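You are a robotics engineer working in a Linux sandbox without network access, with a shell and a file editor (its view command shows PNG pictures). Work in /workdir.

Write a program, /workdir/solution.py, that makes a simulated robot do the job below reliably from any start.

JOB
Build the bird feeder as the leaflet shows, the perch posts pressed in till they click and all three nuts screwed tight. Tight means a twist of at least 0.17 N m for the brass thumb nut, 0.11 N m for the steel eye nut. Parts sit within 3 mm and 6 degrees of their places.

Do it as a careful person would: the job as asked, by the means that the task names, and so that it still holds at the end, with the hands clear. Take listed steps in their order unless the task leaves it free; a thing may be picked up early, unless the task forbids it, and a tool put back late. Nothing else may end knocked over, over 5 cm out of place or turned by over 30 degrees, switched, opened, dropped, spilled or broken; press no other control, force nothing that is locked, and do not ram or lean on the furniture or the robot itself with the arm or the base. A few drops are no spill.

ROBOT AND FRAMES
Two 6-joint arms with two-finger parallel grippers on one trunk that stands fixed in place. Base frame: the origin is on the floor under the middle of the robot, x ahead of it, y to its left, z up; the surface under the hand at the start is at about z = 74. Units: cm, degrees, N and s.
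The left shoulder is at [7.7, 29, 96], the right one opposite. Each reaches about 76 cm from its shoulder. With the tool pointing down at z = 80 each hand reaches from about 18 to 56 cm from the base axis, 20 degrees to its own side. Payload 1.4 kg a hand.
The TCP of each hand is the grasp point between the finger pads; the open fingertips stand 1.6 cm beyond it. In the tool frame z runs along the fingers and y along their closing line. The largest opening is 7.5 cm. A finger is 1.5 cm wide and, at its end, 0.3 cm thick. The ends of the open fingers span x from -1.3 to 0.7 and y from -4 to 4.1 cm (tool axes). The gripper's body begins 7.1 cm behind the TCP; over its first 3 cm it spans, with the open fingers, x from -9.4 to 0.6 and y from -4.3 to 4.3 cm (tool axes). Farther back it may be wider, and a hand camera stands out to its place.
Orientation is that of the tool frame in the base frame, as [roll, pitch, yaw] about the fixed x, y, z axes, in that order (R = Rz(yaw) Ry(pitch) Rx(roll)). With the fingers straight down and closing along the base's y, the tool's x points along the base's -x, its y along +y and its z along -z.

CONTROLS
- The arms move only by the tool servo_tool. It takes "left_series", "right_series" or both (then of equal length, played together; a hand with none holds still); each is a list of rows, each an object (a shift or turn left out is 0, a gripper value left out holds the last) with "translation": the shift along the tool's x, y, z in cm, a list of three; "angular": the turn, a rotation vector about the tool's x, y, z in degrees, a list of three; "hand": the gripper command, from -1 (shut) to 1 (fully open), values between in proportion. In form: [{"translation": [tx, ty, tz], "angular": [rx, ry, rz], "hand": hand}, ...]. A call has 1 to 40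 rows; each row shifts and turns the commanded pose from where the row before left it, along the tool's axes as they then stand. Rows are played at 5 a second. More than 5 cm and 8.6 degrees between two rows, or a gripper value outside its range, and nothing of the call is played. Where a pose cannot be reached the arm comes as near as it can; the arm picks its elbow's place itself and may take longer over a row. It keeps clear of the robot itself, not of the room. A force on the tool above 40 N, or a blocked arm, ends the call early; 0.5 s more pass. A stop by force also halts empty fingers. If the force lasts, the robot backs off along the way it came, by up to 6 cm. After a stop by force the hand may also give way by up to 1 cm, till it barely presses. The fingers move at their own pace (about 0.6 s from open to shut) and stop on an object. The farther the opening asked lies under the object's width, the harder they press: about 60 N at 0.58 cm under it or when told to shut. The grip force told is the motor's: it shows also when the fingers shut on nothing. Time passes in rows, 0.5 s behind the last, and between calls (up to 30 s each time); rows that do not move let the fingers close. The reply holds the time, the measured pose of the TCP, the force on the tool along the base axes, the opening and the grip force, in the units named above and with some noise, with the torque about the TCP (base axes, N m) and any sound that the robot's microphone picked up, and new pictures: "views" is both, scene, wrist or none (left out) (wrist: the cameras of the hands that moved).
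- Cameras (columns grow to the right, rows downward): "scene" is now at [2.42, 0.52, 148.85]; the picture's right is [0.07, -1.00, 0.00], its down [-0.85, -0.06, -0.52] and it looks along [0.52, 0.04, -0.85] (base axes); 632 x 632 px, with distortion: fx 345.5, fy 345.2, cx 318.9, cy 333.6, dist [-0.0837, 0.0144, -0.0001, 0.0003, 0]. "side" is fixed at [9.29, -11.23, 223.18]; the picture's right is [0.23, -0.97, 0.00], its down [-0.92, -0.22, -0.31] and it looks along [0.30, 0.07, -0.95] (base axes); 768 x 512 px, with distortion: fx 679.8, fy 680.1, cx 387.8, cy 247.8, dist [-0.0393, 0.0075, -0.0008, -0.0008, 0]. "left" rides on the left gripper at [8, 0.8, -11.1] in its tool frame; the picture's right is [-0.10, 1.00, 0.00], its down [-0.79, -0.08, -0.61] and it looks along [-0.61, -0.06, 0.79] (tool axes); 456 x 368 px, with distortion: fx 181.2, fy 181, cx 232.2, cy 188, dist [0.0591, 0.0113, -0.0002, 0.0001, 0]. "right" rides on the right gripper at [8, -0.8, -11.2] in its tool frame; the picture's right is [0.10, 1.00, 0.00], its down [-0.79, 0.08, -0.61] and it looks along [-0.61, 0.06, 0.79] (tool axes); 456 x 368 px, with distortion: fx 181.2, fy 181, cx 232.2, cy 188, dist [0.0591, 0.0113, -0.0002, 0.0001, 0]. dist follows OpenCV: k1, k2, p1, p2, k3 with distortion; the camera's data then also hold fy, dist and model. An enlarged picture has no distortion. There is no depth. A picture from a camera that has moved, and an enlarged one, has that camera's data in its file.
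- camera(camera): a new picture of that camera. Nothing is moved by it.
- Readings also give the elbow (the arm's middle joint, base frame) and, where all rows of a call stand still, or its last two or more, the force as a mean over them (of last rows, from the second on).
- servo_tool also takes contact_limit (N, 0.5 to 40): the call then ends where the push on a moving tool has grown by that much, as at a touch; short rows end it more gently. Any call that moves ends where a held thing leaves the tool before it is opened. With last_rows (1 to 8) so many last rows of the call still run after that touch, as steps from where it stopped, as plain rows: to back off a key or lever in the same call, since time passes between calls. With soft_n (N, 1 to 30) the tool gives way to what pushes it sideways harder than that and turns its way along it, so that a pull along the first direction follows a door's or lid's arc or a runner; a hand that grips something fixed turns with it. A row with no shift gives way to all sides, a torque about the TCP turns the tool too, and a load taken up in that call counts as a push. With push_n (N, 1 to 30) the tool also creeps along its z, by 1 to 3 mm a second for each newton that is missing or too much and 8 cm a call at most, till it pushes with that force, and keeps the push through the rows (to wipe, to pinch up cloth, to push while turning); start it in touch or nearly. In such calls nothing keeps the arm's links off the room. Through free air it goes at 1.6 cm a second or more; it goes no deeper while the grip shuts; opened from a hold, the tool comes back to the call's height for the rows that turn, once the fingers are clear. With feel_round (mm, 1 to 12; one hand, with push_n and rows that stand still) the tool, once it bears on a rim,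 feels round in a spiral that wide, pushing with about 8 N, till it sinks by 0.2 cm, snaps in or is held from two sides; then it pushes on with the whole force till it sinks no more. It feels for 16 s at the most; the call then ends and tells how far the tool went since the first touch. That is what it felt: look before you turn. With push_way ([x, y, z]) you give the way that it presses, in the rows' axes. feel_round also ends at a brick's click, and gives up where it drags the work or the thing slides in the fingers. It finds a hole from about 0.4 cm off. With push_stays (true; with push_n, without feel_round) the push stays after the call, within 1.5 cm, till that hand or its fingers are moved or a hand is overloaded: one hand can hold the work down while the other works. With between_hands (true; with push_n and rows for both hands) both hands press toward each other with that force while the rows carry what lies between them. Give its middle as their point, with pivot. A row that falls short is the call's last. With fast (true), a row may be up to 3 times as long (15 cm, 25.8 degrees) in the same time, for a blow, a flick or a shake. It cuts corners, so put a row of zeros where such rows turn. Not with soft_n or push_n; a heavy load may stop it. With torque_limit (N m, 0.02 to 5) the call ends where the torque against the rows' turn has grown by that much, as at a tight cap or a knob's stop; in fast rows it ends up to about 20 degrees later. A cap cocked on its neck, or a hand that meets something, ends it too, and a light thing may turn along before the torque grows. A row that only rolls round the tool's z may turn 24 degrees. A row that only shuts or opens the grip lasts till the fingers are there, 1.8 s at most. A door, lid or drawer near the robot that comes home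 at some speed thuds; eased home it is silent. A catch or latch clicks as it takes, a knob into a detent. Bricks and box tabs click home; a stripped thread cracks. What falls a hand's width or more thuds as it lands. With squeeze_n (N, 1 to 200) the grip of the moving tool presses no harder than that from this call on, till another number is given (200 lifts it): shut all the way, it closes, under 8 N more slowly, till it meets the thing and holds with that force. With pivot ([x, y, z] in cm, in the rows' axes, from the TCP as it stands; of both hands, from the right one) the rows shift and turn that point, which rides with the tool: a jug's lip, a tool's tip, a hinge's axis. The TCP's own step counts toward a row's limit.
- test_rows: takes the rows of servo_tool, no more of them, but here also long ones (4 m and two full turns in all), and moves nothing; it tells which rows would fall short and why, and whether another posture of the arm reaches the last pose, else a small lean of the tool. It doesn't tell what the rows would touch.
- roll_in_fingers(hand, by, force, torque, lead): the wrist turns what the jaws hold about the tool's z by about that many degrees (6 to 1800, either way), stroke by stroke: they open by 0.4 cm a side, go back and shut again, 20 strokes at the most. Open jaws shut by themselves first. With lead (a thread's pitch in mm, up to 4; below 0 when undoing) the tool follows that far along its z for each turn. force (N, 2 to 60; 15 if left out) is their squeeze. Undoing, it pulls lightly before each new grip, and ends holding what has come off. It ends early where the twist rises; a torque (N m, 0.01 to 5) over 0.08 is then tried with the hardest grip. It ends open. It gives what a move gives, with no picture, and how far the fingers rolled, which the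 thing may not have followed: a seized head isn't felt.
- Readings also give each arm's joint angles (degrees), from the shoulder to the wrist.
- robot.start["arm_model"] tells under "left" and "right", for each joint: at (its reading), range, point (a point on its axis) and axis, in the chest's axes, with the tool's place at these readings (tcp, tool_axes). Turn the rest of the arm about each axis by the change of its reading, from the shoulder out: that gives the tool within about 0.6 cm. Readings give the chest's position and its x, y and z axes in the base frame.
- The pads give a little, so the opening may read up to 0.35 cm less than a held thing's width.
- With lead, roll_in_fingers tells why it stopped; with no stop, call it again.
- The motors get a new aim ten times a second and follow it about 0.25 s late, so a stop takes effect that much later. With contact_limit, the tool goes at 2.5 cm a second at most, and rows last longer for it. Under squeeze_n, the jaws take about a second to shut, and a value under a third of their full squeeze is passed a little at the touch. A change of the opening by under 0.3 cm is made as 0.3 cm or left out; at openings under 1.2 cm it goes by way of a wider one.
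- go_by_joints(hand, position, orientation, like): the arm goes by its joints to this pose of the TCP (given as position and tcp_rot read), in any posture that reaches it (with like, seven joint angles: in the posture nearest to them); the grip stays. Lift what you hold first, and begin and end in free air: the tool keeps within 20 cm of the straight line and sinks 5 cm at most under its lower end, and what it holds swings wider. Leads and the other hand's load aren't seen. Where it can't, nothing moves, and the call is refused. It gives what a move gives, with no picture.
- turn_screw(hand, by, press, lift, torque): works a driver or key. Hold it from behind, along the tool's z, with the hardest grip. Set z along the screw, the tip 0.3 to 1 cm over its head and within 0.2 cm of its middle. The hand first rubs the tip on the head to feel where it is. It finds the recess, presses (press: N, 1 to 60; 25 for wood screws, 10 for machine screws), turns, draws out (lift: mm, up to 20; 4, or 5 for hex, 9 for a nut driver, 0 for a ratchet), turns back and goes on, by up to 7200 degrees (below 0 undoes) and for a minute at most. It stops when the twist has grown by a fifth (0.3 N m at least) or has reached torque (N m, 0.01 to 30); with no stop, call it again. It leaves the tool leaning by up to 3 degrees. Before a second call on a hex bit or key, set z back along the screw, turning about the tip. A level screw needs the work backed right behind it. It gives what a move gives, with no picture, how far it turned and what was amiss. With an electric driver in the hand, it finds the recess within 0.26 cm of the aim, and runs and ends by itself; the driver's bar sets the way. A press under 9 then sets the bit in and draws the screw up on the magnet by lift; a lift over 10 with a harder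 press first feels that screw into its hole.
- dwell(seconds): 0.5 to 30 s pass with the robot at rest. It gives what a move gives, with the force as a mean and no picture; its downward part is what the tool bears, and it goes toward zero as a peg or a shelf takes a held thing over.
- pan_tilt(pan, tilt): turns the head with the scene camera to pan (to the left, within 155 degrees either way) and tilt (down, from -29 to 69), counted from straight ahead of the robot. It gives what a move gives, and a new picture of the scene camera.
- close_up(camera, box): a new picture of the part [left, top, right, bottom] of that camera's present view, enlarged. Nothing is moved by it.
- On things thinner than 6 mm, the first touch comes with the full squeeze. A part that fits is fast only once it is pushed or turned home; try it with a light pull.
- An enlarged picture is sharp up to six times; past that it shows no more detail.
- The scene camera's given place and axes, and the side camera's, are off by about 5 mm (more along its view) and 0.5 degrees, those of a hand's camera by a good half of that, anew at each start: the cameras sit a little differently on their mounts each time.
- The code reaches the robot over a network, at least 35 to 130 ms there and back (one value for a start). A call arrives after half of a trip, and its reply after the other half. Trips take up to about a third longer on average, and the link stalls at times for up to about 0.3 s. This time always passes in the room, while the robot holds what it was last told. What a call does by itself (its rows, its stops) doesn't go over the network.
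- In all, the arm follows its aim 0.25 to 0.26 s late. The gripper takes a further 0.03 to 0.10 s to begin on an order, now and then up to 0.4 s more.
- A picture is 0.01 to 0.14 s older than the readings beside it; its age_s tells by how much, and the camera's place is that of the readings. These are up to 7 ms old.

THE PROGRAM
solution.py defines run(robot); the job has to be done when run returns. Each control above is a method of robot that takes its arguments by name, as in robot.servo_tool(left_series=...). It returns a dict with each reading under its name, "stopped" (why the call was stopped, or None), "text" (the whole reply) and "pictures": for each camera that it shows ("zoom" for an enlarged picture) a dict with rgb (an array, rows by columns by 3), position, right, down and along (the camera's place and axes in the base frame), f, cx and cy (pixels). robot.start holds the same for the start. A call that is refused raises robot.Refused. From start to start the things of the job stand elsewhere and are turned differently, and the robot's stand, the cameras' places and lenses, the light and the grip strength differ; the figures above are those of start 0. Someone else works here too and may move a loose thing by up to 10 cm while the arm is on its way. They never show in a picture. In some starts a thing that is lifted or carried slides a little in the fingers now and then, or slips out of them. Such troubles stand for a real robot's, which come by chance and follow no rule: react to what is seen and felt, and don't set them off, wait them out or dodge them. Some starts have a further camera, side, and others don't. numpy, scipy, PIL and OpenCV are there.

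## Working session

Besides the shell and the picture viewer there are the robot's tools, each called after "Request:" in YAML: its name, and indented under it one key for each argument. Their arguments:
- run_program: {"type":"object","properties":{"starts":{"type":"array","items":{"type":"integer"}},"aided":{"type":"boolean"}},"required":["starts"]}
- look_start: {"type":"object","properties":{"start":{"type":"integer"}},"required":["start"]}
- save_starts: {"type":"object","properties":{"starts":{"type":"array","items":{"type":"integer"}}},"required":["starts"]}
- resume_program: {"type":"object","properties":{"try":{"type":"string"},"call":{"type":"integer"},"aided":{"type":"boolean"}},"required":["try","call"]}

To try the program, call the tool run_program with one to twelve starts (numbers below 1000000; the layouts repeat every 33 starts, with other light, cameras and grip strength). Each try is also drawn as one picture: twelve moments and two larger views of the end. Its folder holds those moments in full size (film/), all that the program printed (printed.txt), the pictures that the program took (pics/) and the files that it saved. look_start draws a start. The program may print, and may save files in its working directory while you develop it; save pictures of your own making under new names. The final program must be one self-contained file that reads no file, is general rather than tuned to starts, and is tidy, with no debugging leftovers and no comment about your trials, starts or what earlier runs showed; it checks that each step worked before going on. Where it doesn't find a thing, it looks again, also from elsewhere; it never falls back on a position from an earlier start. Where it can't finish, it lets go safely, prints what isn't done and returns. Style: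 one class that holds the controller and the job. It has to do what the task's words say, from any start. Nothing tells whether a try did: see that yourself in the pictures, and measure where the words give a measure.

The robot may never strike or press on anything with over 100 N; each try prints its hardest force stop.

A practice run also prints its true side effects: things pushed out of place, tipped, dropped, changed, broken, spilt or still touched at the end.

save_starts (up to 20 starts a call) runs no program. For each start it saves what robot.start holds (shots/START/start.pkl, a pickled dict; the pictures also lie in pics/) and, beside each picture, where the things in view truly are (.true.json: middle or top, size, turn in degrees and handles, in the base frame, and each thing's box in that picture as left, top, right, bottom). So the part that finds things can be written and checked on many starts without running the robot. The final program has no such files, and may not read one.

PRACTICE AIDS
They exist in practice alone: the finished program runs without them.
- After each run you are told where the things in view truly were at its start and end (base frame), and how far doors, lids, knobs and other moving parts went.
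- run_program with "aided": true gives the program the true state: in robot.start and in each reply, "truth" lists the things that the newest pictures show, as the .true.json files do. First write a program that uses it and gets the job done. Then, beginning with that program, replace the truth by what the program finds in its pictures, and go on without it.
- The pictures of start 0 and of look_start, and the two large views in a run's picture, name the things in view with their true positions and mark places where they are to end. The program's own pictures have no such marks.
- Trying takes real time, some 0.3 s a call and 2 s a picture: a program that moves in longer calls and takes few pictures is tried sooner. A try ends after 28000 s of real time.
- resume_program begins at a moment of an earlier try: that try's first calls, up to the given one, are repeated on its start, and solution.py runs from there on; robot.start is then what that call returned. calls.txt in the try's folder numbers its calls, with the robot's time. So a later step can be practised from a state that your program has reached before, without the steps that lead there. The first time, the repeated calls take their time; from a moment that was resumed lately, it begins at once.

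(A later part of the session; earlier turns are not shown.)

Request:
run_program:
  starts: [8,10,11,2]

```text
start 8: the program ran to its end; ended at 706 s after 545 calls; force stops 0; side effects: none; picture: runs/028_start8/film.png
truly, at the start (base frame, cm): feeder floor middle [42.5, 3.3, 82.5], turned -92.0 degrees; seed wedge middle [28.0, 10.3, 75.8], turned -86.0 degrees; steel seed pan middle [28.4, -21.2, 74.9], turned -83.0 degrees; blue water cup middle [62.6, -37.9, 75.5], turned -53.0 degrees; perch rail middle [33.9, 35.2, 74.5], turned -88.0 degrees; hopper end middle [51.8, -17.8, 80.8], turned -91.0 degrees; clear hopper pane middle [48.9, -28.4, 78.4], turned -91.0 degrees; steel seed pan middle [47.9, -48.7, 74.9], turned -139.0 degrees; blue water cup middle [35.8, -30.5, 75.5], turned 6.0 degrees; perch rail middle [38.7, 34.5, 74.5], turned -90.0 degrees; hopper end middle [51.5, -39.0, 80.8], turned 89.0 degrees; clear hopper pane middle [54.5, -28.5, 78.4], turned -91.0 degrees; green feeder roof middle [53.0, 30.3, 76.7], turned -171.0 degrees; hanger bar middle [26.4, 31.6, 74.8], turned -103.0 degrees; green perch post middle [29.8, -36.0, 74.8], turned 13.0 degrees; green perch post middle [28.0, -1.5, 74.8], turned 91.0 degrees
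truly, at the end (base frame, cm): feeder floor middle [43.0, 3.1, 82.5], turned -94.0 degrees; seed wedge middle [28.0, 10.3, 75.8], turned -86.0 degrees; steel seed pan middle [28.4, -21.2, 74.9], turned -83.0 degrees; blue water cup middle [62.6, -37.9, 75.5], turned -53.0 degrees; perch rail middle [34.9, 3.6, 78.3], turned -94.0 degrees; hopper end middle [51.8, -17.8, 80.8], turned -91.0 degrees; clear hopper pane middle [48.9, -28.4, 78.4], turned -91.0 degrees; steel seed pan middle [47.9, -48.7, 74.9], turned -139.0 degrees; blue water cup middle [35.8, -30.5, 75.5], turned 6.0 degrees; perch rail middle [39.8, 34.6, 74.5], turned -93.0 degrees; hopper end middle [51.5, -39.0, 80.8], turned 89.0 degrees; clear hopper pane middle [54.5, -28.5, 78.4], turned -91.0 degrees; green feeder roof middle [53.0, 30.3, 76.7], turned -171.0 degrees; hanger bar middle [26.4, 31.6, 74.8], turned -103.0 degrees; green perch post middle [35.5, 13.6, 77.1], turned 120.0 degrees; green perch post middle [34.2, -6.4, 77.1], turned -113.0 degrees

start 10: the program ran to its end; ended at 474 s after 520 calls; force stops 0; side effects: none; picture: runs/028_start10/film.png
truly, at the start (base frame, cm): feeder floor middle [42.4, 1.5, 82.5], turned -94.0 degrees; seed wedge middle [25.8, 10.8, 75.8], turned 83.0 degrees; steel seed pan middle [23.5, -3.4, 74.9], turned -100.0 degrees; blue water cup middle [37.9, -51.8, 75.5], turned 124.0 degrees; perch rail middle [30.2, 39.1, 74.5], turned -89.0 degrees; hopper end middle [47.6, -17.9, 80.8], turned -93.0 degrees; clear hopper pane middle [44.2, -28.3, 78.4], turned -93.0 degrees; steel seed pan middle [27.2, -19.1, 74.9], turned -82.0 degrees; blue water cup middle [28.6, -33.0, 75.5], turned -75.0 degrees;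 perch rail middle [34.0, 35.3, 74.5], turned -89.0 degrees; hopper end middle [46.3, -39.1, 80.8], turned 87.0 degrees; clear hopper pane middle [49.7, -28.7, 78.4], turned -93.0 degrees; green feeder roof middle [49.6, 40.3, 76.7], turned 160.0 degrees; hanger bar middle [24.0, 34.8, 74.8], turned -97.0 degrees; green perch post middle [36.4, -36.3, 74.8], turned 90.0 degrees; green perch post middle [20.1, -34.7, 74.8], turned -177.0 degrees
truly, at the end (base frame, cm): feeder floor middle [42.4, 1.5, 82.5], turned -94.0 degrees; seed wedge middle [25.8, 10.8, 75.8], turned 83.0 degrees; steel seed pan middle [23.5, -3.4, 74.9], turned -100.0 degrees; blue water cup middle [37.9, -51.8, 75.5], turned 124.0 degrees; perch rail middle [30.2, 39.1, 74.5], turned -89.0 degrees; hopper end middle [42.8, 8.8, 81.2], turned -94.0 degrees; clear hopper pane middle [39.0, 1.7, 81.8], turned -93.0 degrees; steel seed pan middle [27.2, -19.1, 74.9], turned -82.0 degrees; blue water cup middle [28.6, -33.0, 75.5], turned -75.0 degrees; perch rail middle [34.0, 35.3, 74.5], turned -89.0 degrees; hopper end middle [41.9, -5.9, 81.2], turned 87.0 degrees; clear hopper pane middle [49.7, -28.7, 78.4], turned -93.0 degrees; green feeder roof middle [49.6, 40.3, 76.7], turned 160.0 degrees; hanger bar middle [24.0, 34.8, 74.8], turned -97.0 degrees; green perch post middle [36.4, -36.3, 74.8], turned 90.0 degrees; green perch post middle [20.1, -34.7, 74.8], turned -177.0 degrees

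start 11: the program ran to its end; ended at 500 s after 534 calls; force stops 0; side effects: none; picture: runs/028_start11/film.png
truly, at the start (base frame, cm): feeder floor middle [43.9, -1.1, 82.5], turned -94.0 degrees; seed wedge middle [27.4, 14.7, 75.8], turned 86.0 degrees; steel seed pan middle [28.1, -8.6, 74.9], turned -94.0 degrees; blue water cup middle [33.1, -35.7, 75.5], turned -2.0 degrees; perch rail middle [33.5, 29.5, 74.5], turned -90.0 degrees; hopper end middle [54.2, -22.3, 80.8], turned -87.0 degrees; clear hopper pane middle [51.9, -33.0, 78.4], turned -87.0 degrees; steel seed pan middle [27.1, -24.0, 74.9], turned 52.0 degrees; blue water cup middle [31.3, -43.4, 75.5], turned 160.0 degrees; perch rail middle [47.8, 25.4, 74.5], turned -22.0 degrees; hopper end middle [55.3, -43.5, 80.8], turned 93.0 degrees; clear hopper pane middle [57.5, -32.8, 78.4], turned -87.0 degrees; green feeder roof middle [44.0, 45.0, 76.7], turned -92.0 degrees; hanger bar middle [27.7, 36.1, 74.8], turned -105.0 degrees; green perch post middle [46.2, -53.7, 74.8], turned 43.0 degrees; green perch post middle [43.9, -47.8, 74.8], turned 141.0 degrees
truly, at the end (base frame, cm): feeder floor middle [43.9, -1.1, 82.5], turned -94.0 degrees; seed wedge middle [27.4, 14.7, 75.8], turned 86.0 degrees; steel seed pan middle [28.1, -8.6, 74.9], turned -94.0 degrees; blue water cup middle [33.1, -35.7, 75.5], turned -2.0 degrees; perch rail middle [33.5, 29.5, 74.5], turned -90.0 degrees; hopper end middle [44.4, 6.2, 81.2], turned -94.0 degrees; clear hopper pane middle [47.2, -1.4, 81.8], turned 86.0 degrees; steel seed pan middle [27.1, -24.0, 74.9], turned 52.0 degrees; blue water cup middle [31.3, -43.4, 75.5], turned 160.0 degrees; perch rail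 middle [47.8, 25.4, 74.5], turned -22.0 degrees; hopper end middle [43.4, -8.5, 81.2], turned 85.0 degrees; clear hopper pane middle [40.4, -0.9, 81.8], turned -94.0 degrees; green feeder roof middle [44.0, 45.0, 76.7], turned -92.0 degrees; hanger bar middle [27.7, 36.1, 74.8], turned -105.0 degrees; green perch post middle [46.2, -53.7, 74.8], turned 43.0 degrees; green perch post middle [43.9, -47.8, 74.8], turned 141.0 degrees

start 2: the program ran to its end; ended at 720 s after 697 calls; force stops 0; side effects: none; picture: runs/028_start2/film.png
truly, at the start (base frame, cm): feeder floor middle [42.8, 15.1, 82.5], turned -82.0 degrees; seed wedge middle [25.2, 23.4, 75.8], turned -68.0 degrees; steel seed pan middle [26.8, 8.8, 74.9], turned 94.0 degrees; blue water cup middle [38.7, -34.7, 75.5], turned -85.0 degrees; perch rail middle [34.7, 44.1, 74.5], turned -89.0 degrees; hopper end middle [52.7, -8.2, 80.8], turned -90.0 degrees; clear hopper pane middle [49.9, -18.8, 78.4], turned -90.0 degrees; steel seed pan middle [24.4, -11.7, 74.9], turned -92.0 degrees; blue water cup middle [28.8, -26.3, 75.5], turned -38.0 degrees; perch rail middle [40.0, 46.7, 74.5], turned -90.0 degrees; hopper end middle [52.7, -29.4, 80.8], turned 90.0 degrees; clear hopper pane middle [55.5, -18.8, 78.4], turned -90.0 degrees; green feeder roof middle [57.0, 47.6, 76.7], turned -174.0 degrees; hanger bar middle [27.7, 46.5, 74.8], turned -88.0 degrees; green perch post middle [60.3, -1.6, 74.8], turned -97.0 degrees; green perch post middle [35.9, -20.9, 74.8], turned 27.0 degrees
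truly, at the end (base frame, cm): feeder floor middle [42.9, 15.1, 82.5], turned -82.0 degrees; seed wedge middle [25.2, 23.4, 75.8], turned -68.0 degrees; steel seed pan middle [26.8, 8.8, 74.9], turned 94.0 degrees; blue water cup middle [38.7, -34.7, 75.5], turned -85.0 degrees; perch rail middle [34.7, 44.1, 74.5], turned -89.0 degrees; hopper end middle [41.8, 22.5, 81.2], turned -83.0 degrees; clear hopper pane middle [49.9, -18.8, 78.4], turned -90.0 degrees; steel seed pan middle [24.4, -11.7, 74.9], turned -92.0 degrees; blue water cup middle [28.8, -26.3, 75.5], turned -38.0 degrees; perch rail middle [40.0, 46.7, 74.5], turned -90.0 degrees; hopper end middle [43.8, 7.7, 81.2], turned 97.0 degrees; clear hopper pane middle [55.5, -18.8, 78.4], turned -90.0 degrees; green feeder roof middle [42.9, 15.0, 86.6], turned 98.0 degrees; hanger bar middle [42.9, 15.1, 90.1], turned 98.0 degrees; green perch post middle [60.3, -1.6, 74.8], turned -97.0 degrees; green perch post middle [35.9, -20.9, 74.8], turned 27.0 degrees
```

```bash
cd /workdir; grep -h "TRIAL\|SETBACK\|said\|Trace" runs/028_start8/out.txt | sed 's/  */ /g; s/TRIAL //; s/\[ /[/g; s/ \]/]/g' | cut -c1-230
```

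```text
post N off [0.06 0.08] t1.6 dz -0.24 lag [0. -0.01 0.27] F [0.3 1.1 3.1] M [0.04 0.01 -0.01] seen [-0.17] 0.40 floor 0.01 0.0 hand 0.02 0.1 OUT
post H1 off [-0.01 -0.12] t4.9 dz -0.65 lag [-0.01 0.08 0.02] F [0.5 -0.6 0.8] M [-0.01 0.01 0.01] seen [-0.62] 0.08 floor 0.05 0.1 hand 0.01 0.1 IN
post H2 off [-0.01 0.18] t6.7 dz -0.21 lag [-0.05 -0.1 0.31] F [-0.8 0.4 3.1] M [0.03 0.05 0.01] seen [-0.16] 0.47 floor 0.01 0.0 hand 0.00 0.0 OUT
 said []
post P off [0.07 -0.02] t6.3 dz -0.84 lag [0. 0. 0.] F [0.6 -0.7 2.5] M [0.05 0.03 0.01] seen [-0.81] 0.09 floor 0.26 0.2 hand 0.01 0.0 IN
 said ['the left tool went since the first touch: [-0.05, 0.07, -0.53]', 'stopped in row 2 (left hand): it sank and bears again, or is held from two sides; the commanded pose is now the measured one']
post F off [0.02 -0.1] t5.7 dz -0.79 lag [0. 0. 0.] F [0.1 0.6 1.] M [0.01 -0.03 -0.02] seen [-0.78] 0.26 floor 0.02 0.0 hand 0.00 0.0 IN
post N off [0.07 0.11] t1.5 dz -0.36 lag [0.08 -0.05 0.19] F [-0.2 -0.3 1.2] M [0.05 0.03 0.01] seen [-0.36] 0.13 floor 0.00 0.0 hand 0.00 0.0 IN
post H1 off [0.11 0.08] t5.0 dz -0.35 lag [0.16 -0.12 0.22] F [-0.5 0.4 0.7] M [-0.05 0. 0.04] seen [-0.35] 0.16 floor 0.01 0.0 hand 0.00 0.0 IN
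post H2 off [0.18 -0.] t6.7 dz -0.36 lag [0.08 -0.08 0.26] F [-0.2 -1.2 1.4] M [-0.01 0.01 0.] seen [-0.35] 0.03 floor 0.01 0.0 hand 0.00 0.0 IN
 said []
post P off [-0.08 0.05] t6.3 dz -0.88 lag [0. 0. 0.] F [-0.1 -0.2 3.9] M [0.04 -0.01 -0.06] seen [-0.8] 0.13 floor 0.33 0.2 hand 0.00 0.0 IN
 said ['the left tool went since the first touch: [0.05, 0.14, 0.02]']
post F off [0.11 0.04] t18.7 dz -0.99 lag [0. 0. 0.] F [-4. -3.3 12.7] M [1.13 -0.3 0.47] seen [-0.91] 0.10 floor 0.07 0.2 hand 0.00 0.0 IN
post N off [0.01 -0.12] t1.5 dz -0.23 lag [-0.01 -0.13 0.36] F [0.3 1.1 4.7] M [0.02 0. 0.05] seen [-0.17] 0.97 floor 0.43 0.9 hand 0.00 0.0 OUT
post H1 off [-0. 0.12] t5.0 dz -0.41 lag [0.07 -0.17 0.14] F [0.3 0.2 0.8] M [-0.05 0.03 0.] seen [-0.39] 0.21 floor 0.02 0.0 hand 0.00 0.0 IN
post H2 off [0.03 0.03] t6.8 dz -0.47 lag [0.06 -0.09 0.18] F [1.1 0. -0.1] M [0. 0.07 0.04] seen [-0.47] 0.13 floor 0.02 0.0 hand 0.00 0.0 IN
 said []
post P off [-0.02 0.06] t6.3 dz -0.91 lag [0. 0. 0.] F [-0.3 0.2 4.7] M [0.05 0. 0.02] seen [-0.82] 0.17 floor 0.28 0.3 hand 0.00 0.0 IN
 said ['the left tool went since the first touch: [0.24, -0.04, -0.02]']
post F off [0.16 -0.05] t18.6 dz -0.96 lag [0. 0. 0.] F [-2.9 2.9 6.2] M [0.01 0.04 0.01] seen [-0.86] 0.16 floor 0.17 0.3 hand 0.00 0.0 IN
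post N off [-0. -0.18] t1.5 dz -0.30 lag [0.02 -0.06 0.16] F [-0.5 0.7 2.2] M [0.04 -0.02 -0.02] seen [-0.29] 0.29 floor 0.13 0.4 hand 0.00 0.0 OUT
post H1 off [-0. -0.11] t5.0 dz -0.38 lag [-0.02 0. 0.15] F [0.7 0.6 0.5] M [-0.01 0.05 0.01] seen [-0.38] 0.19 floor 0.02 0.1 hand 0.00 0.0 IN
post H2 off [0.04 -0.23] t6.7 dz -0.40 lag [-0.01 -0.03 0.26] F [-1.3 -0.6 0.5] M [-0.06 0. 0.] seen [-0.38] 0.16 floor 0.01 0.0 hand 0.00 0.0 IN
 said []
post P off [0.01 -0.1] t6.4 dz -0.91 lag [0. 0. 0.] F [-1.3 1.3 5.7] M [0.06 -0.03 -0.01] seen [-0.81] 0.18 floor 0.10 0.0 hand 0.00 0.0 IN
 said ['the left tool went since the first touch: [-0.06, 0.22, -0.03]']
post F off [-0.07 0.15] t18.6 dz -0.96 lag [0. 0. 0.] F [-1.2 2.1 7.1] M [0.11 0.02 -0.01] seen [-0.84] 0.09 floor 0.16 0.1 hand 0.00 0.0 IN
post H1 off [0.01 -0.06] t5.0 dz -0.22 lag [0.05 -0.2 0.41] F [-2.2 0.5 3.4] M [-0.02 0.02 0.] seen [-0.16] 0.68 floor 0.23 0.7 hand 0.00 0.0 OUT
post H1 off [0.05 -0.06] t5.0 dz -0.42 lag [0.08 -0.06 0.18] F [0.9 0.6 0.7] M [-0.02 0.01 0.] seen [-0.45] 0.18 floor 0.01 0.0 hand 0.00 0.0 IN
post H1 off [0.02 0.01] t5.0 dz -0.20 lag [-0.18 0.41 0.11] F [0.3 1.5 3.5] M [-0.01 -0.03 -0.02] seen [-0.18] 0.43 floor 0.01 0.0 hand 0.01 0.1 OUT
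post H1 off [0.05 0.04] t5.0 dz -0.25 lag [-0.29 0.19 0.08] F [-2. -3. 3.5] M [-0.04 0. -0.03] seen [-0.28] 0.10 floor 0.06 0.1 hand 0.01 0.1 OUT
post H1 off [0.05 0.07] t5.0 dz -0.63 lag [-0.3 0.21 -0.23] F [0.5 -0.5 0.1] M [0.02 0.01 0.03] seen [-0.7] 0.09 floor 0.06 0.1 hand 0.01 0.0 IN
rail N off [0.13 -0.02 0.13 -0.12] t1.6 dz -0.58 lag [-0.04 -0.03 0.19] F [-0.1 1.2 1.3] M [0.02 0.02 0.02] seen [-0.53 -0.54] 0.08 floor 0.01 0.0 hand 0.02 0.1 IN
rail H1 off [0.11 0.11 0.11 0.09] t5.0 dz -0.66 lag [0. 0.01 -0.06] F [-0.4 1.1 0.2] M [-0.02 -0.07 0.] seen [-0.67 -0.65] 0.10 floor 0.00 0.0 hand 0.01 0.0 IN
rail H2 off [0.08 0.04 0.08 -0.01] t6.7 dz -0.29 lag [0. 0.06 0.16] F [-1.1 0.5 -0.4] M [0.07 0.02 -0.02] seen [-0.17 -0.31] 0.07 floor 0.00 0.0 hand 0.01 0.1 OUT
 said []
rail P off [-0.04 0.2 -0.04 0.13] t6.3 dz -1.20 lag [0. 0. 0.] F [-0.8 2.4 0.8] M [-0.08 -0.03 -0.03] seen [-1.12 -1.22] 0.13 floor 0.01 0.0 hand 0.01 0.1 IN
 said ['the left tool went since the first touch: [-0.03, -0.06, -0.03]']
rail F off [0.17 0.01 0.17 -0.08] t19.3 dz -1.24 lag [0. 0. 0.] F [1.8 -0.5 6.2] M [0.07 0.07 -0.01] seen [-1.12 -1.37] 0.09 floor 0.01 0.0 hand 0.01 0.1 IN
rail N off [0.04 -0.1 0.04 -0.12] t1.6 dz -0.51 lag [-0.08 0.07 0.04] F [-0.1 0.4 -0.6] M [-0.01 0.02 0.03] seen [-0.46 -0.56] 0.12 floor 0.01 0.0 hand 0.00 0.1 IN
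rail H1 off [0.2 0.08 0.2 0.04] t5.0 dz -0.57 lag [-0.03 -0.09 -0.06] F [1.1 -1.9 -0.7] M [0.01 -0.03 0.03] seen [-0.23 -1.02] 0.06 floor 0.01 0.0 hand 0.04 2.3 OUT
rail H2 off [-0.02 -0.1 -0.02 -0.06] t6.8 dz -0.56 lag [-0.18 0.04 -0.1] F [-0.6 -0.3 0.9] M [0.05 0.02 0.03] seen [-0.45 -0.7] 0.09 floor 0.01 0.0 hand 0.02 0.3 IN
 said []
rail P off [-0.07 -0.15 -0.07 -0.14] t6.4 dz 0.01 lag [0. 0. 0.] F [-1.2 1.2 0.4] M [0.03 -0.02 -0.02] seen [0.03 0.03] 0.48 floor 0.01 0.0 hand 0.01 0.2 OUT
 said ['the left tool went since the first touch: [-0.02, -0.02, -0.02]']
rail F off [-0.01 -0.01 -0.01 0.09] t19.7 dz -1.34 lag [0. 0. 0.] F [2.9 -0.5 7.5] M [-0.05 0.07 0.24] seen [-1.3 -1.27] 0.11 floor 0.01 0.0 hand 0.04 1.5 IN
rail N off [-0.02 -0.1 -0.02 -0.13] t1.5 dz -0.49 lag [-0.15 0.05 0.16] F [0.3 -0.2 0.3] M [0.03 0.03 -0.02] seen [-0.45 -0.56] 0.11 floor 0.01 0.0 hand 0.01 0.2 IN
rail H1 off [0.02 0.11 0.02 0.23] t4.9 dz -0.55 lag [0.04 0.02 -0.] F [-0.6 1.1 -1.1] M [0. 0.03 0.01] seen [-0.5 -0.54] 0.09 floor 0.01 0.0 hand 0.01 0.0 IN
rail H2 off [-0.25 -0.05 -0.25 -0.08] t6.8 dz -0.69 lag [-0.09 0.02 -0.07] F [-1.5 1.7 0.8] M [0.04 0.02 0.05] seen [-0.64 -0.75] 0.13 floor 0.00 0.0 hand 0.01 0.0 IN
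 said []
rail P off [-0.03 -0.1 -0.03 -0.08] t6.4 dz -1.24 lag [0. 0. 0.] F [-1.4 2.3 1.8] M [-0.03 0.02 0.07] seen [-1.24 -1.28] 0.10 floor 0.01 0.0 hand 0.01 0.0 IN
 said ['the left tool went since the first touch: [-0.02, -0.07, -0.02]']
rail F off [0. 0.14 0. 0.1] t19.4 dz -1.36 lag [0. 0. 0.] F [-1. 2.9 6.] M [0.11 0.04 -0.13] seen [-1.06 -1.54] 0.14 floor 0.01 0.0 hand 0.01 0.1 IN
rail N off [-0.12 0.2 -0.12 0.24] t1.5 dz -0.13 lag [-0.06 0.03 0.44] F [-2.2 1.7 8.6] M [-0.15 0. 0.] seen [0.07 -0.09] 0.49 floor 0.03 0.1 hand 0.08 0.2 OUT
rail H1 off [-0.01 0.25 -0.01 0.28] t5.0 dz -0.40 lag [-0. -0.04 0.16] F [-0.1 0.9 0.5] M [-0.03 0.02 -0.01] seen [-0.36 -0.34] 0.15 floor 0.01 0.0 hand 0.04 0.1 IN
rail H2 off [-0.02 0.13 -0.02 0.09] t6.7 dz -0.46 lag [0.01 0. 0.13] F [-1.1 0.1 0.7] M [-0.02 0.01 0.01] seen [-0.43 -0.51] 0.15 floor 0.00 0.0 hand 0.01 0.0 IN
 said []
rail P off [-0.05 -0.08 -0.05 -0.13] t6.4 dz -1.28 lag [0. 0. 0.] F [1.2 -3.4 5.1] M [0.28 0. 0.1] seen [-1.06 -1.25] 0.16 floor 0.00 0.0 hand 0.01 0.0 IN
 said ['the left tool went since the first touch: [0.05, 0.02, -0.01]']
rail F off [-0.02 0. -0.02 -0.03] t19.3 dz -1.37 lag [0. 0. 0.] F [-2.9 2.2 5.5] M [-0.2 -0.01 -0.15] seen [-1.13 -1.52] 0.17 floor 0.01 0.0 hand 0.01 0.1 IN
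rail H1 off [-0.02 -0.03 -0.02 0.02] t5.0 dz -0.64 lag [-0.14 0. -0.07] F [0.4 -1. 0.1] M [0.06 -0.01 -0.03] seen [-0.67 -0.69] 0.11 floor 0.01 0.0 hand 0.01 0.1 IN
```

```bash
cd /workdir; for s in 10 11 2; do echo "== $s"; grep -h "TRIAL\|SETBACK\|said\|Trace\|MOVE" runs/028_start$s/out.txt | sed 's/  */ /g; s/TRIAL //; s/\[ /[/g; s/ \]/]/g; s/ lag \[[^ ]* [^ ]* / lag[/; s/ M \[\([^ ]* [^ ]*\) [^ ]*\]/ M[\1]/; s/ t[0-9.]* / /; s/0\././g; s/off //; s/floor/f/; s/hand/h/' | cut -c1-170; done
```

```text
== 10
#44 35s MOVE end 1 right fit cost 1.3 w1.8 tilt 19 slant 0 to [41.44 -6.47 75.02] grasp at [. 2.76 1.15]
end N [-.11 -.03 -.11 -.03] dz -.71 lag[-.22] F [.9 .1 .] M[-.02 .02] seen [-.71 -.7] .06 f .01 .0 h .01 .1 IN
end H1 [.1 .12 .09 .12] dz -.64 lag[-.06] F [.6 -.5 -1.6] M[. .04] seen [-.7 -.67] .06 f .01 .0 h .00 .0 IN
end H2 [.11 .21 .1 .21] dz -.57 lag[.02] F [1.7 1.4 -1.2] M[.03 .03] seen [-.62 -.6] .13 f .01 .0 h .01 .0 IN
end N [.19 .14 .19 .14] dz -.32 lag[.3] F [-.7 .9 5.1] M[.02 .03] seen [-.31 -.32] .21 f .01 .0 h .00 .0 IN
end H1 [.19 -.08 .14 -.08] dz -.57 lag[-.08] F [2.3 2. -.2] M[. -.01] seen [-.6 -.62] .07 f .00 .0 h .00 .0 IN
end H2 [.09 .08 .08 .08] dz -.58 lag[.07] F [.5 .6 -.8] M[-.01 .04] seen [-.62 -.64] .08 f .00 .0 h .00 .0 IN
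end H1 [.15 -.02 .13 -.02] dz -.45 lag[.13] F [-1.7 . -1.5] M[.01 .03] seen [-.43 -.49] .07 f .00 .0 h .00 .0 IN
#124 117s MOVE end 2 right fit cost 4.1 w1.8 tilt 44 slant 0 to [42.47 8.27 75.05] grasp at [-. -2.81 1.07]
end H1 [-.07 -.07 -.12 -.07] dz -.43 lag[.] F [-1.6 -1. -1.1] M[.01 .03] seen [-.47 -.46] .06 f .00 .0 h .01 .1 IN
#169 153s MOVE pane 2 right fit cost .4 w.3 tilt 15 slant 0 to [38.67 1.14 78.11] grasp at [-.15 . 6.97]
#173 156s SETBACK pane 2 is not where it was [('install', 2499), ('carry_out', 2029), ('pick', 1960), ('close_on', 1935), ('make_sure', 1918)]
#189 165s MOVE pane 1 right fit cost .4 w.3 tilt 15 slant 0 to [38.63 1.25 78.09] grasp at [-.15 . 6.97]
pane N [.09 -.09 .09 -.08] dz -.41 lag[-.17] F [-.1 .5 -.5] M[.01 .02] seen [-.42 -.43] .19 f .01 .0 h .02 .1 IN
pane H1 [-.01 -.16 -.01 -.15] dz -.62 lag[-.19] F [-1. -1.8 -1.4] M[. -.01] seen [-.66 -.55] .15 f .01 .0 h .00 .0 IN
pane H2 [-.07 -.01 -.07 .02] dz -.63 lag[-.15] F [.7 1. .9] M[.02 .02] seen [-.74 -.69] .20 f .03 .0 h .02 .0 IN
pane W [-.06 .07 -.06 .07] dz -.75 lag[-.27] F [2.6 1.7 .6] M[-.01 .04] seen [-.79 -.81] .06 f .01 .0 h .01 .0 IN
pane N [-.01 -.05 -.01 -.] dz -.38 lag[-.22] F [.1 .5 .2] M[.04 .06] seen [-.37 -.38] .05 f .01 .0 h .01 .0 IN
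pane H1 [.16 -.07 .16 -.02] dz -.45 lag[-.09] F [. -.5 .] M[-.01 .04] seen [-.42 -.4] .24 f .03 .0 h .00 .0 IN
pane H2 [.05 .05 .05 .08] dz -.73 lag[-.28] F [2. .5 -.3] M[-.01 .] seen [-.83 -.81] .16 f .02 .0 h .01 .0 IN
pane W [.12 .03 .12 .1] dz -.70 lag[-.19] F [1.7 1.4 .2] M[.02 .01] seen [-.71 -.76] .19 f .01 .1 h .00 .0 IN
pane N [.01 -.06 .01 -.05] dz -.63 lag[-.13] F [.9 .7 -.5] M[. .04] seen [-.63 -.65] .14 f .01 .0 h .00 .0 IN
pane H1 [-.04 -.05 -.04 -.04] dz -.50 lag[-.01] F [-1.4 -.5 -.8] M[.01 -.02] seen [-.47 -.46] .11 f .04 .0 h .00 .0 IN
pane H2 [-.03 .05 -.02 -.01] dz -.46 lag[.04] F [. .4 -.8] M[. .03] seen [-.49 -.53] .19 f .01 .0 h .00 .0 IN
pane W [.12 -.1 .12 -.09] dz -.67 lag[-.25] F [2.4 2.3 -.3] M[-.03 .01] seen [-.76 -.74] .15 f .01 .0 h .00 .0 IN
pane N [-.05 -.01 -.05 -.03] dz -.67 lag[-.16] F [-.4 .9 -.7] M[. -.01] seen [-.63 -.62] .17 f .01 .0 h .00 .0 IN
pane H1 [.04 .05 .04 .07] dz -.50 lag[-.14] F [-1.9 -1.4 -1.3] M[.04 -.02] seen [-.55 -.48] .13 f .01 .0 h .00 .0 IN
pane H2 [.04 -.02 .04 .03] dz -.59 lag[-.18] F [-1.4 -1. -.8] M[.01 -.02] seen [-.56 -.56] .20 f .04 .0 h .00 .0 IN
pane W [.02 .05 .02 .08] dz -.70 lag[-.17] F [-2.3 -2.7 -1.3] M[. -.06] seen [-.58 -.55] .17 f .02 .0 h .01 .0 IN
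pane N [. -.05 . -.03] dz -.54 lag[-.15] F [.7 -.2 .1] M[.01 -.01] seen [-.62 -.56] .12 f .01 .0 h .00 .0 IN
pane H1 [-.05 -.08 -.05 -.06] dz -.64 lag[-.25] F [1.6 1. .2] M[-.01 .04] seen [-.71 -.67] .03 f .01 .0 h .00 .0 IN
pane H2 [.12 -.02 .12 -.05] dz -.66 lag[-.17] F [-.7 -1.4 -1.5] M[-.02 -.03] seen [-.65 -.59] .11 f .02 .0 h .00 .0 IN
pane W [.13 .01 .13 .01] dz -.74 lag[-.25] F [.7 1. .1] M[.02 .04] seen [-.78 -.88] .23 f .05 .1 h .00 .0 IN
pane W [.04 .07 .04 .04] dz -.56 lag[-.24] F [1.1 .8 -.2] M[.01 .01] seen [-.59 -.6] .08 f .01 .0 h .00 .0 IN
#455 412s MOVE pane 2 right fit cost 1.4 w.3 tilt 25 slant 0 to [45.49 .82 78.02] grasp at [-.18 . 6.94]
#459 417s SETBACK pane 2 is not where it was [('install', 2499), ('carry_out', 2029), ('pick', 1960), ('close_on', 1935), ('make_sure', 1918)]
#471 425s SETBACK the rack has been moved [('recover', 2525), ('take_stock', 1417), ('follow', 1544)]
#482 425s MOVE pane 2 right fit cost 1.6 w.3 tilt 20 slant 0 to [45.49 .88 78.02] grasp at [2.66 -. 6.95]
#486 439s SETBACK pane 2 is not where it was [('install', 2499), ('carry_out', 2029), ('pick', 1960), ('close_on', 1935), ('make_sure', 1918)]
#499 445s MOVE pane 2 right fit cost 1.8 w.3 tilt 20 slant 0 to [45.5 .89 78.03] grasp at [-2.66 . 6.95]
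#503 455s SETBACK pane 2 is not where it was [('install', 2499), ('carry_out', 2029), ('pick', 1960), ('close_on', 1935), ('make_sure', 1918)]
#516 463s MOVE pane 2 right fit cost 1.7 w.3 tilt 25 slant 0 to [45.52 .9 78.03] grasp at [-.18 . 6.94]
#520 474s SETBACK pane 2 is not where it was [('install', 2499), ('carry_out', 2029), ('pick', 1960), ('close_on', 1935), ('make_sure', 1918)]
Traceback (most recent call last):
Traceback (most recent call last):
== 11
#44 36s MOVE end 1 right fit cost 3.5 w1.8 tilt 39 slant 0 to [43.96 6.47 75.01] grasp at [-. -2.81 1.09]
end N [.04 .17 .05 .17] dz -.57 lag[-.22] F [2.8 4.9 .1] M[. -.02] seen [-.68 -.73] .16 f .01 .0 h .01 .1 IN
end H1 [.07 .01 .08 .01] dz -.75 lag[-.38] F [.8 1.4 .4] M[. .04] seen [-.79 -.86] .06 f .01 .0 h .01 .1 IN
end H2 [-.17 .12 -.17 .12] dz -.25 lag[.03] F [1. 3. 3.] M[.03 .04] seen [-.26 -.22] .19 f .00 .0 h .01 .1 OUT
end N [-.21 -.11 -.24 -.11] dz -.22 lag[.21] F [.5 3.2 4.2] M[-.02 .05] seen [-.3 -.25] .13 f .01 .0 h .01 .1 OUT
end H1 [-.03 -.11 -.06 -.11] dz -.59 lag[-.12] F [.4 -.1 -.1] M[-.01 .06] seen [-.65 -.68] .07 f .01 .0 h .00 .1 IN
end H2 [-.09 -.04 -.1 -.04] dz -.51 lag[-.11] F [-1.4 -.8 -2.1] M[.04 .05] seen [-.55 -.59] .05 f .00 .0 h .00 .0 IN
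end H1 [-.02 .08 -.02 .08] dz -.64 lag[-.12] F [-1.2 -1.3 -1.] M[.04 .] seen [-.69 -.7] .00 f .00 .0 h .00 .0 IN
#118 113s MOVE end 2 right fit cost 1.4 w1.8 tilt 19 slant 0 to [42.93 -8.29 75.08] grasp at [. 2.76 1.15]
end H1 [.07 .05 .08 .05] dz -.45 lag[-.16] F [2.7 1.8 .] M[-.02 .08] seen [-.49 -.49] .04 f .01 .0 h .01 .0 IN
#164 151s MOVE pane 1 right fit cost 2.2 w.3 tilt 15 slant 6 to [4.08 -.71 78.12] grasp at [.15 -. 6.97]
pane N [.01 .09 .01 .1] dz -.18 lag[.29] F [.9 -.9 6.5] M[.38 .] seen [-. -.17] .07 f .01 .0 h .03 .1 OUT
pane H1 [-.01 -.13 -.01 -.14] dz -.63 lag[-.06] F [-2.3 -1.5 -.5] M[. -.03] seen [-.71 -.67] .25 f .02 .0 h .01 .1 IN
pane H2 [-.03 -.2 -.03 -.15] dz -.65 lag[-.12] F [1. 1.3 -.5] M[.01 .04] seen [-.76 -.64] .26 f .03 .0 h .01 .1 IN
pane W [-.07 -.03 -.07 .02] dz -.55 lag[-.19] F [-.9 -1.2 -.1] M[.01 .04] seen [-.67 -.59] .13 f .01 .0 h .00 .0 IN
pane N [-.02 .16 -.02 .11] dz -.52 lag[-.05] F [1.1 1. .3] M[-.03 .01] seen [-.55 -.52] .15 f .03 .0 h .00 .0 IN
pane H1 [.06 .04 .06 .1] dz -.65 lag[-.03] F [-2.3 -.8 -1.1] M[-.01 .05] seen [-.65 -.66] .10 f .02 .0 h .00 .0 IN
pane H2 [.04 .16 .04 .19] dz -.48 lag[-.01] F [. -.7 .4] M[-.01 -.04] seen [-.52 -.48] .16 f .02 .0 h .01 .0 IN
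pane W [.03 -.01 .03 -.03] dz -.36 lag[.19] F [.7 .6 5.8] M[-.01 .09] seen [-.42 -.37] .94 f .03 .1 h .01 .0 OUT
pane N [. .01 . .01] dz -.60 lag[-.14] F [-.4 .7 -.9] M[-.01 .03] seen [-.69 -.58] .23 f .02 .0 h .00 .0 IN
pane H1 [-.08 .12 -.08 .09] dz -.58 lag[-.25] F [1.1 1.1 .5] M[.02 .01] seen [-.69 -.63] .21 f .04 .0 h .00 .0 IN
pane H2 [-.08 -.04 -.08 -.04] dz -.62 lag[-.18] F [-1. -.7 -.6] M[.04 -.02] seen [-.57 -.59] .08 f .01 .0 h .00 .0 IN
pane W [-.06 -.11 -.06 -.14] dz -.60 lag[-.25] F [1.7 2.1 .2] M[. .02] seen [-.71 -.64] .16 f .01 .0 h .00 .0 IN
pane N [-.21 .06 -.21 .09] dz -.45 lag[-.15] F [.9 .2 -.1] M[-.01 .04] seen [-.47 -.41] .24 f .03 .0 h .00 .0 IN
pane H1 [-.03 -.05 -.03 -.06] dz -.60 lag[-.22] F [2.2 2.5 1.1] M[-.04 .05] seen [-.72 -.67] .21 f .04 .0 h .00 .0 IN
pane H2 [-.11 -.01 -.11 -.] dz -.44 lag[.] F [-.4 -.9 -1.] M[.01 .03] seen [-.46 -.43] .20 f .02 .0 h .00 .0 IN
pane W [-.04 -.11 -.04 -.09] dz -.08 lag[.47] F [1.7 2.6 9.1] M[-.52 .11] seen [-.13 .04] .47 f .02 .0 h .00 .0 OUT
pane N [-.17 -.04 -.17 -.03] dz -.54 lag[-.16] F [.9 .3 .2] M[. .] seen [-.59 -.54] .21 f .05 .0 h .00 .0 IN
pane H1 [-.14 .01 -.14 .01] dz -.09 lag[.31] F [-2.8 -.3 5.9] M[-.38 .1] seen [-.09 .04] .56 f .04 .0 h .00 .0 OUT
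pane H2 [-.13 .07 -.13 .03] dz -.13 lag[.37] F [2.4 3.1 1.8] M[-.52 .08] seen [-.18 -.04] .54 f .00 .0 h .00 .0 OUT
pane W [.16 -.04 .16 -.1] dz -.75 lag[-.21] F [-1.3 -1.5 -1.] M[.03 .] seen [-.76 -.74] .09 f .00 .0 h .01 .0 IN
pane W [.03 .02 .03 -.02] dz -.61 lag[-.24] F [2. 1. -.2] M[-.02 .02] seen [-.69 -.67] .09 f .01 .0 h .00 .0 IN
#382 340s MOVE pane 2 right fit cost 1.5 w.3 tilt 25 slant 0 to [46.91 -1.22 78.04] grasp at [-.18 . 6.94]
#386 346s SETBACK pane 2 is not where it was [('install', 2499), ('carry_out', 2029), ('pick', 1960), ('close_on', 1935), ('make_sure', 1918)]
#402 353s MOVE pane 2 right fit cost 1.9 w.3 tilt 25 slant 0 to [46.94 -1.22 78.05] grasp at [-.18 . 6.94]
pane W [.09 -.01 .09 -.04] dz -.27 lag[.08] F [2.4 .8 2.] M[. -.04] seen [-.35 -.28] .43 f .02 .0 h .00 .1 OUT
pane H1 [-.08 .04 -.08 .08] dz -.30 lag[.15] F [-.1 -1.5 .9] M[.11 -.03] seen [-.34 -.27] .36 f .02 .0 h .00 .1 OUT
pane W [.03 -.01 .03 .03] dz -.28 lag[.22] F [.3 -.8 3.6] M[.16 .] seen [-.34 -.29] .37 f .01 .0 h .00 .1 OUT
pane H1 [.01 -.1 .01 -.11] dz -.49 lag[.01] F [-2.3 -1.7 -.9] M[.07 -.06] seen [-.51 -.38] .56 f .02 .0 h .03 .1 OUT
pane W [-.02 .03 -.02 .01] dz -.28 lag[.22] F [1.6 -.3 4.4] M[.24 .01] seen [-.34 -.27] .28 f .01 .0 h .00 .1 OUT
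pane H1 [-.08 .01 -.08 -.02] dz -.41 lag[.05] F [-1.4 -1.5 -1.1] M[.04 -.06] seen [-.49 -.36] .50 f .02 .0 h .02 .1 OUT
 said ['the right tool went since the first touch: [.52, -.23, -7.46]']
pane F [.02 -.02 .02 -.06] dz -7.81 lag[.] F [.7 -.7 -.1] M[-.01 -.02] seen [-7.92 -7.18] 1.48 f .03 .0 h .48 1.9 OUT
 said []
pane F [-. -.04 -. -.1] dz -7.82 lag[.] F [-.4 .2 1.3] M[.06 .01] seen [-7.86 -7.88] .24 f .00 .1 h .03 .1 IN
 said []
pane F [-.04 .09 -.04 .13] dz -7.84 lag[.] F [-.1 .6 .9] M[.09 -.02] seen [-7.9 -7.9] .20 f .02 .0 h .02 .1 IN
pane H1 [-.05 .01 -.05 .08] dz -.68 lag[-.04] F [-3.8 -3. -1.6] M[-.04 -.02] seen [-.73 -.69] .14 f .00 .0 h .00 .0 IN
== 2
#43 37s MOVE end 1 right fit cost 2.8 w1.8 tilt 35 slant 0 to [43.75 7.79 75.04] grasp at [. 2.8 1.11]
end H1 [.07 -.09 .06 -.09] dz -.30 lag[-.07] F [1.9 2.6 1.2] M[-.04 .05] seen [-.25 -.26] .14 f .01 .0 h .01 .1 OUT
end H1 [.05 -.1 .07 -.1] dz -.78 lag[-.36] F [.2 2.4 .1] M[.01 .02] seen [-.77 -.79] .09 f .00 .0 h .01 .1 IN
#94 86s MOVE end 2 left fit cost 3.7 w1.8 tilt 40 slant 0 to [41.85 22.54 75.08] grasp at [-. -2.81 1.09]
#99 101s SETBACK end 2 is not where it was [('install', 2499), ('carry_out', 2029), ('pick', 1960), ('close_on', 1935), ('make_sure', 1918)]
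#111 111s MOVE end 2 left fit cost 3.5 w1.8 tilt 39 slant 0 to [42.03 22.38 75.09] grasp at [-. -2.81 1.09]
end H1 [-.04 .02 -.01 .02] dz -.08 lag[.44] F [-1.6 -.9 5.4] M[. -.12] seen [-.1 .14] .67 f .02 .0 h .00 .0 OUT
end H1 [.07 -.18 .08 -.18] dz -.12 lag[.56] F [-2.6 -.5 4.1] M[.05 -.13] seen [-.11 .18] .95 f .01 .0 h .00 .0 OUT
end H1 [.03 -.16 .05 -.16] dz -.07 lag[.53] F [-3. -1.1 7.1] M[.03 -.17] seen [.01 .13] .49 f .01 .0 h .00 .0 OUT
end H1 [-.06 -.07 -.06 -.07] dz -.03 lag[.65] F [-1.8 -.7 4.9] M[.05 -.16] seen [-.03 .16] .71 f .01 .0 h .00 .0 OUT
end H1 [.01 .08 -.02 .08] dz -.05 lag[.72] F [-1.5 -1.4 6.] M[.05 -.17] seen [-.1 .16] .83 f .01 .0 h .00 .0 OUT
end H1 [.06 . .06 .] dz -.04 lag[.65] F [-3.4 .6 6.8] M[.12 -.17] seen [-.06 .16] .67 f .01 .0 h .00 .0 OUT
end H1 [-.05 -.05 -.03 -.05] dz -.01 lag[.66] F [-3.7 1.1 7.9] M[.08 -.2] seen [.02 .13] .46 f .01 .0 h .00 .0 OUT
end H1 [. -.18 . -.18] dz -.07 lag[.66] F [-1.6 -1.3 7.4] M[.08 -.22] seen [-.02 .14] .61 f .01 .0 h .00 .0 OUT
end H1 [-.01 -.04 -. -.04] dz -.11 lag[.6] F [-2.9 -.2 8.9] M[.07 -.22] seen [-.05 .14] .71 f .01 .0 h .00 .0 OUT
end H1 [.04 .06 .04 .06] dz .01 lag[.58] F [-3.3 -.5 2.8] M[.03 -.17] seen [-.08 .1] .60 f .00 .0 h .00 .0 OUT
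end H1 [.1 -.06 .15 -.06] dz -.06 lag[.77] F [-1. -1.3 5.] M[.08 -.22] seen [-.05 .16] .85 f .01 .0 h .00 .0 OUT
end H1 [.04 .09 .03 .09] dz -.03 lag[.8] F [-1.1 -.2 7.6] M[.07 -.19] seen [-.03 .12] .39 f .01 .0 h .00 .0 OUT
#204 232s SETBACK not in [('install', 2499), ('carry_out', 2033), ('fit_in', 2154), ('lead_in', 51)]
#225 255s MOVE end 2 left fit cost 1.5 w1.8 tilt 19 slant 0 to [42.43 22.48 75.09] grasp at [-. -2.76 1.15]
end H1 [-.11 -.87 -.13 -.89] dz -.61 lag[.12] F [1.4 1.1 .6] M[. .02] seen [-.34 .24] .46 f .02 .0 h 1.47 7.0 OUT
end H1 [-.09 .08 -.1 .08] dz -.67 lag[.04] F [-.7 .2 -1.1] M[-.04 .04] seen [-.84 -.81] .06 f .00 .0 h .04 .2 IN
#278 302s MOVE roof left fit cost 2.2 w2.4 tilt 20 slant 0 to [43.24 15.02 83.88] grasp at [-.52 . 6.29]
roof N [-.03 -.08 -.03 -.08] dz -.42 lag[.17] F [. .6 -1.7] M[.01 .02] seen [-.51 -.48] .17 f .01 .0 h .02 .1 IN
roof H1 [-.01 .25 -.01 .19] dz -.58 lag[.13] F [1.9 -.1 -.4] M[.05 .04] seen [-.76 -.66] .32 f .00 .0 h .01 .0 IN
roof H2 [.12 .02 .12 .06] dz -.44 lag[.21] F [-.4 -.1 -.9] M[.03 .01] seen [-.52 -.62] .22 f .01 .0 h .00 .0 IN
roof N [-.05 -.17 -.05 -.12] dz -.68 lag[.06] F [1.4 -.8 -1.] M[.04 .02] seen [-.8 -.75] .17 f .00 .0 h .00 .0 IN
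roof H1 [-.14 -.01 -.14 .04] dz -.79 lag[-.03] F [1.2 -.2 -1.2] M[-.02 .] seen [-.91 -.76] .25 f .00 .0 h .00 .0 IN
roof H2 [-.3 -.04 -.3 .] dz -.51 lag[.09] F [-2.1 .1 -1.4] M[.02 -.03] seen [-.56 -.52] .36 f .01 .0 h .00 .0 IN
roof N [-.12 -.17 -.12 -.13] dz -.54 lag[.09] F [.2 -1. -1.1] M[-.02 .07] seen [-.62 -.54] .27 f .00 .0 h .00 .0 IN
roof H1 [.12 -.16 .12 -.13] dz -.72 lag[-.01] F [1.2 -.4 -1.6] M[.03 -.02] seen [-.77 -.85] .30 f .00 .0 h .00 .0 IN
roof H2 [-.16 -.21 -.16 -.16] dz -.42 lag[.1] F [-1.7 .5 -1.9] M[.06 .01] seen [-.43 -.43] .23 f .00 .0 h .00 .0 IN
roof N [.06 .17 .06 .12] dz -.50 lag[.17] F [.3 .6 -.7] M[.05 .] seen [-.64 -.63] .24 f .00 .0 h .00 .0 IN
roof H1 [-.01 -.11 -.01 -.2] dz -.63 lag[.] F [2.2 -.8 -.6] M[.04 .04] seen [-.76 -.7] .25 f .00 .0 h .00 .0 IN
roof H2 [.25 -.25 .25 -.35] dz -.60 lag[.14] F [1.7 -.1 -.9] M[.01 .02] seen [-.66 -.67] .21 f .02 .0 h .00 .0 IN
roof N [-.15 .06 -.15 .02] dz -.51 lag[.26] F [.2 -.2 -2.4] M[.02 -.04] seen [-.66 -.58] .32 f .01 .0 h .00 .0 IN
roof H1 [-.03 -.23 -.03 -.25] dz -.75 lag[.02] F [1.5 -.3 -.8] M[.01 .] seen [-.85 -.75] .23 f .01 .0 h .00 .0 IN
roof H2 [.04 -.29 .04 -.24] dz -.57 lag[.19] F [.1 .4 -1.] M[.02 .03] seen [-.61 -.65] .25 f .00 .0 h .00 .0 IN
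roof H1 [.06 -.06 .06 -.09] dz -.51 lag[.15] F [-.9 -.3 -1.9] M[.02 -.01] seen [-.62 -.55] .26 f .01 .0 h .00 .0 IN
#454 460s MOVE bar left fit cost 2.4 w2.0 tilt 15 slant 0 to [43.27 15.02 89.4] grasp at [.02 -. 1.92]
bar N [.11 -.18 .11 -.18] dz -.60 lag[.17] F [.4 -.2 -.5] M[.01 .] seen [-.67 -.67] .07 f .01 .0 h .00 .1 IN
bar H1 [-.07 -.1 -.07 -.18] dz -.50 lag[.15] F [3.8 -.9 .4] M[. .04] seen [-.62 -.62] .04 f .00 .0 h .00 .1 IN
bar H2 [-.32 .07 -.32 -.02] dz -.64 lag[.12] F [.6 .2 -.6] M[. .03] seen [-.75 -.57] .23 f .00 .0 h .02 1.1 IN
bar N [-.09 .14 -.09 .18] dz -.76 lag[-.01] F [.9 -1.7 -.7] M[.02 .02] seen [-.86 -.92] .20 f .00 .0 h .01 .1 IN
bar H1 [-.04 -.16 -.04 -.25] dz -.56 lag[.08] F [.7 -.3 -.5] M[-.01 .] seen [-.6 -.57] .23 f .00 .0 h .01 .1 IN
bar H2 [-.1 .13 -.1 .13] dz -.53 lag[.12] F [-1.7 .2 -1.3] M[-.01 .01] seen [-.74 -.44] .27 f .00 .0 h .02 1.5 IN
bar N [-.23 .05 -.23 .05] dz -.27 lag[.3] F [-.5 -.3 1.8] M[.16 .02] seen [-.4 -.28] .29 f .00 .0 h .00 .1 OUT
bar H1 [-.29 .2 -.29 .13] dz -.07 lag[.58] F [-.1 1.5 7.8] M[-.05 .01] seen [.02 -.03] .56 f .01 .0 h .00 .1 OUT
bar H2 [-. .24 -. .17] dz -.71 lag[.03] F [.7 -.8 -.5] M[. .] seen [-.89 -.85] .17 f .00 .0 h .00 .1 IN
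bar N [-.21 -.04 -.21 -.01] dz -.50 lag[.21] F [.1 .5 .] M[.07 .] seen [-.61 -.59] .26 f .00 .0 h .00 .1 IN
bar H1 [.01 -.23 .01 -.18] dz -.60 lag[.2] F [-1.1 -.4 -.8] M[.03 -.01] seen [-.64 -.68] .14 f .00 .0 h .00 .0 IN
bar H2 [-.06 -.08 -.06 -.08] dz -.61 lag[.17] F [-.8 -.1 -.5] M[. -.01] seen [-.7 -.7] .22 f .02 .1 h .00 .1 IN
bar N [.05 .21 .05 .21] dz -.56 lag[.23] F [-.9 .6 .4] M[-.02 .03] seen [-.62 -.66] .26 f .02 .1 h .00 .0 IN
bar H1 [-.17 -.16 -.17 -.18] dz -.70 lag[.15] F [-1.9 .4 -.5] M[-.03 -.05] seen [-.71 -.79] .20 f .00 .0 h .00 .0 IN
bar H2 [.18 .12 .18 .1] dz -.49 lag[.28] F [.3 -.4 -.7] M[.01 .06] seen [-.67 -.59] .16 f .00 .0 h .00 .0 IN
bar N [-.11 .09 -.11 .01] dz -.49 lag[.24] F [-2. -.8 -.8] M[-.02 .01] seen [-.6 -.52] .24 f .00 .0 h .00 .0 IN
bar H1 [-.11 .21 -.11 .24] dz -.57 lag[.2] F [.6 -.8 -.5] M[.01 .01] seen [-.64 -.69] .20 f .00 .0 h .00 .0 IN
bar H2 [.14 .11 .14 .18] dz -.69 lag[.15] F [-2.6 .7 -1.] M[.01 -.01] seen [-.85 -.76] .28 f .00 .0 h .00 .0 IN
 said ['the left tool went since the first touch: [.04, .0, -.01]']
bar F [-.17 .1 -.17 .07] dz -1.67 lag[.] F [-2.9 .4 3.9] M[-.19 -.06] seen [-1.44 -1.57] .13 f .01 .0 h .00 .0 IN
 said []
bar P [.03 -.22 .03 -.27] dz -1.48 lag[.] F [. -.4 .6] M[-.03 -.02] seen [-1.61 -1.56] .12 f .00 .0 h .00 .0 IN
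 said ['the left tool went since the first touch: [.06, -.02, .0]']
bar F [-.15 -.04 -.14 -.15] dz -1.56 lag[.] F [-3.2 1.4 6.6] M[-.21 -.12] seen [-1.43 -1.56] .16 f .01 .0 h .00 .0 IN
 said []
bar P [-.2 .04 -.2 .01] dz -1.45 lag[.] F [1.6 -1.6 4.3] M[.15 .02] seen [-1.39 -1.52] .15 f .00 .0 h .00 .0 IN
bar H1 [-.06 -.11 -.06 -.06] dz -.49 lag[.08] F [-1.8 .4 -1.] M[-.04 .02] seen [-.56 -.6] .10 f .00 .0 h .00 .0 IN
```

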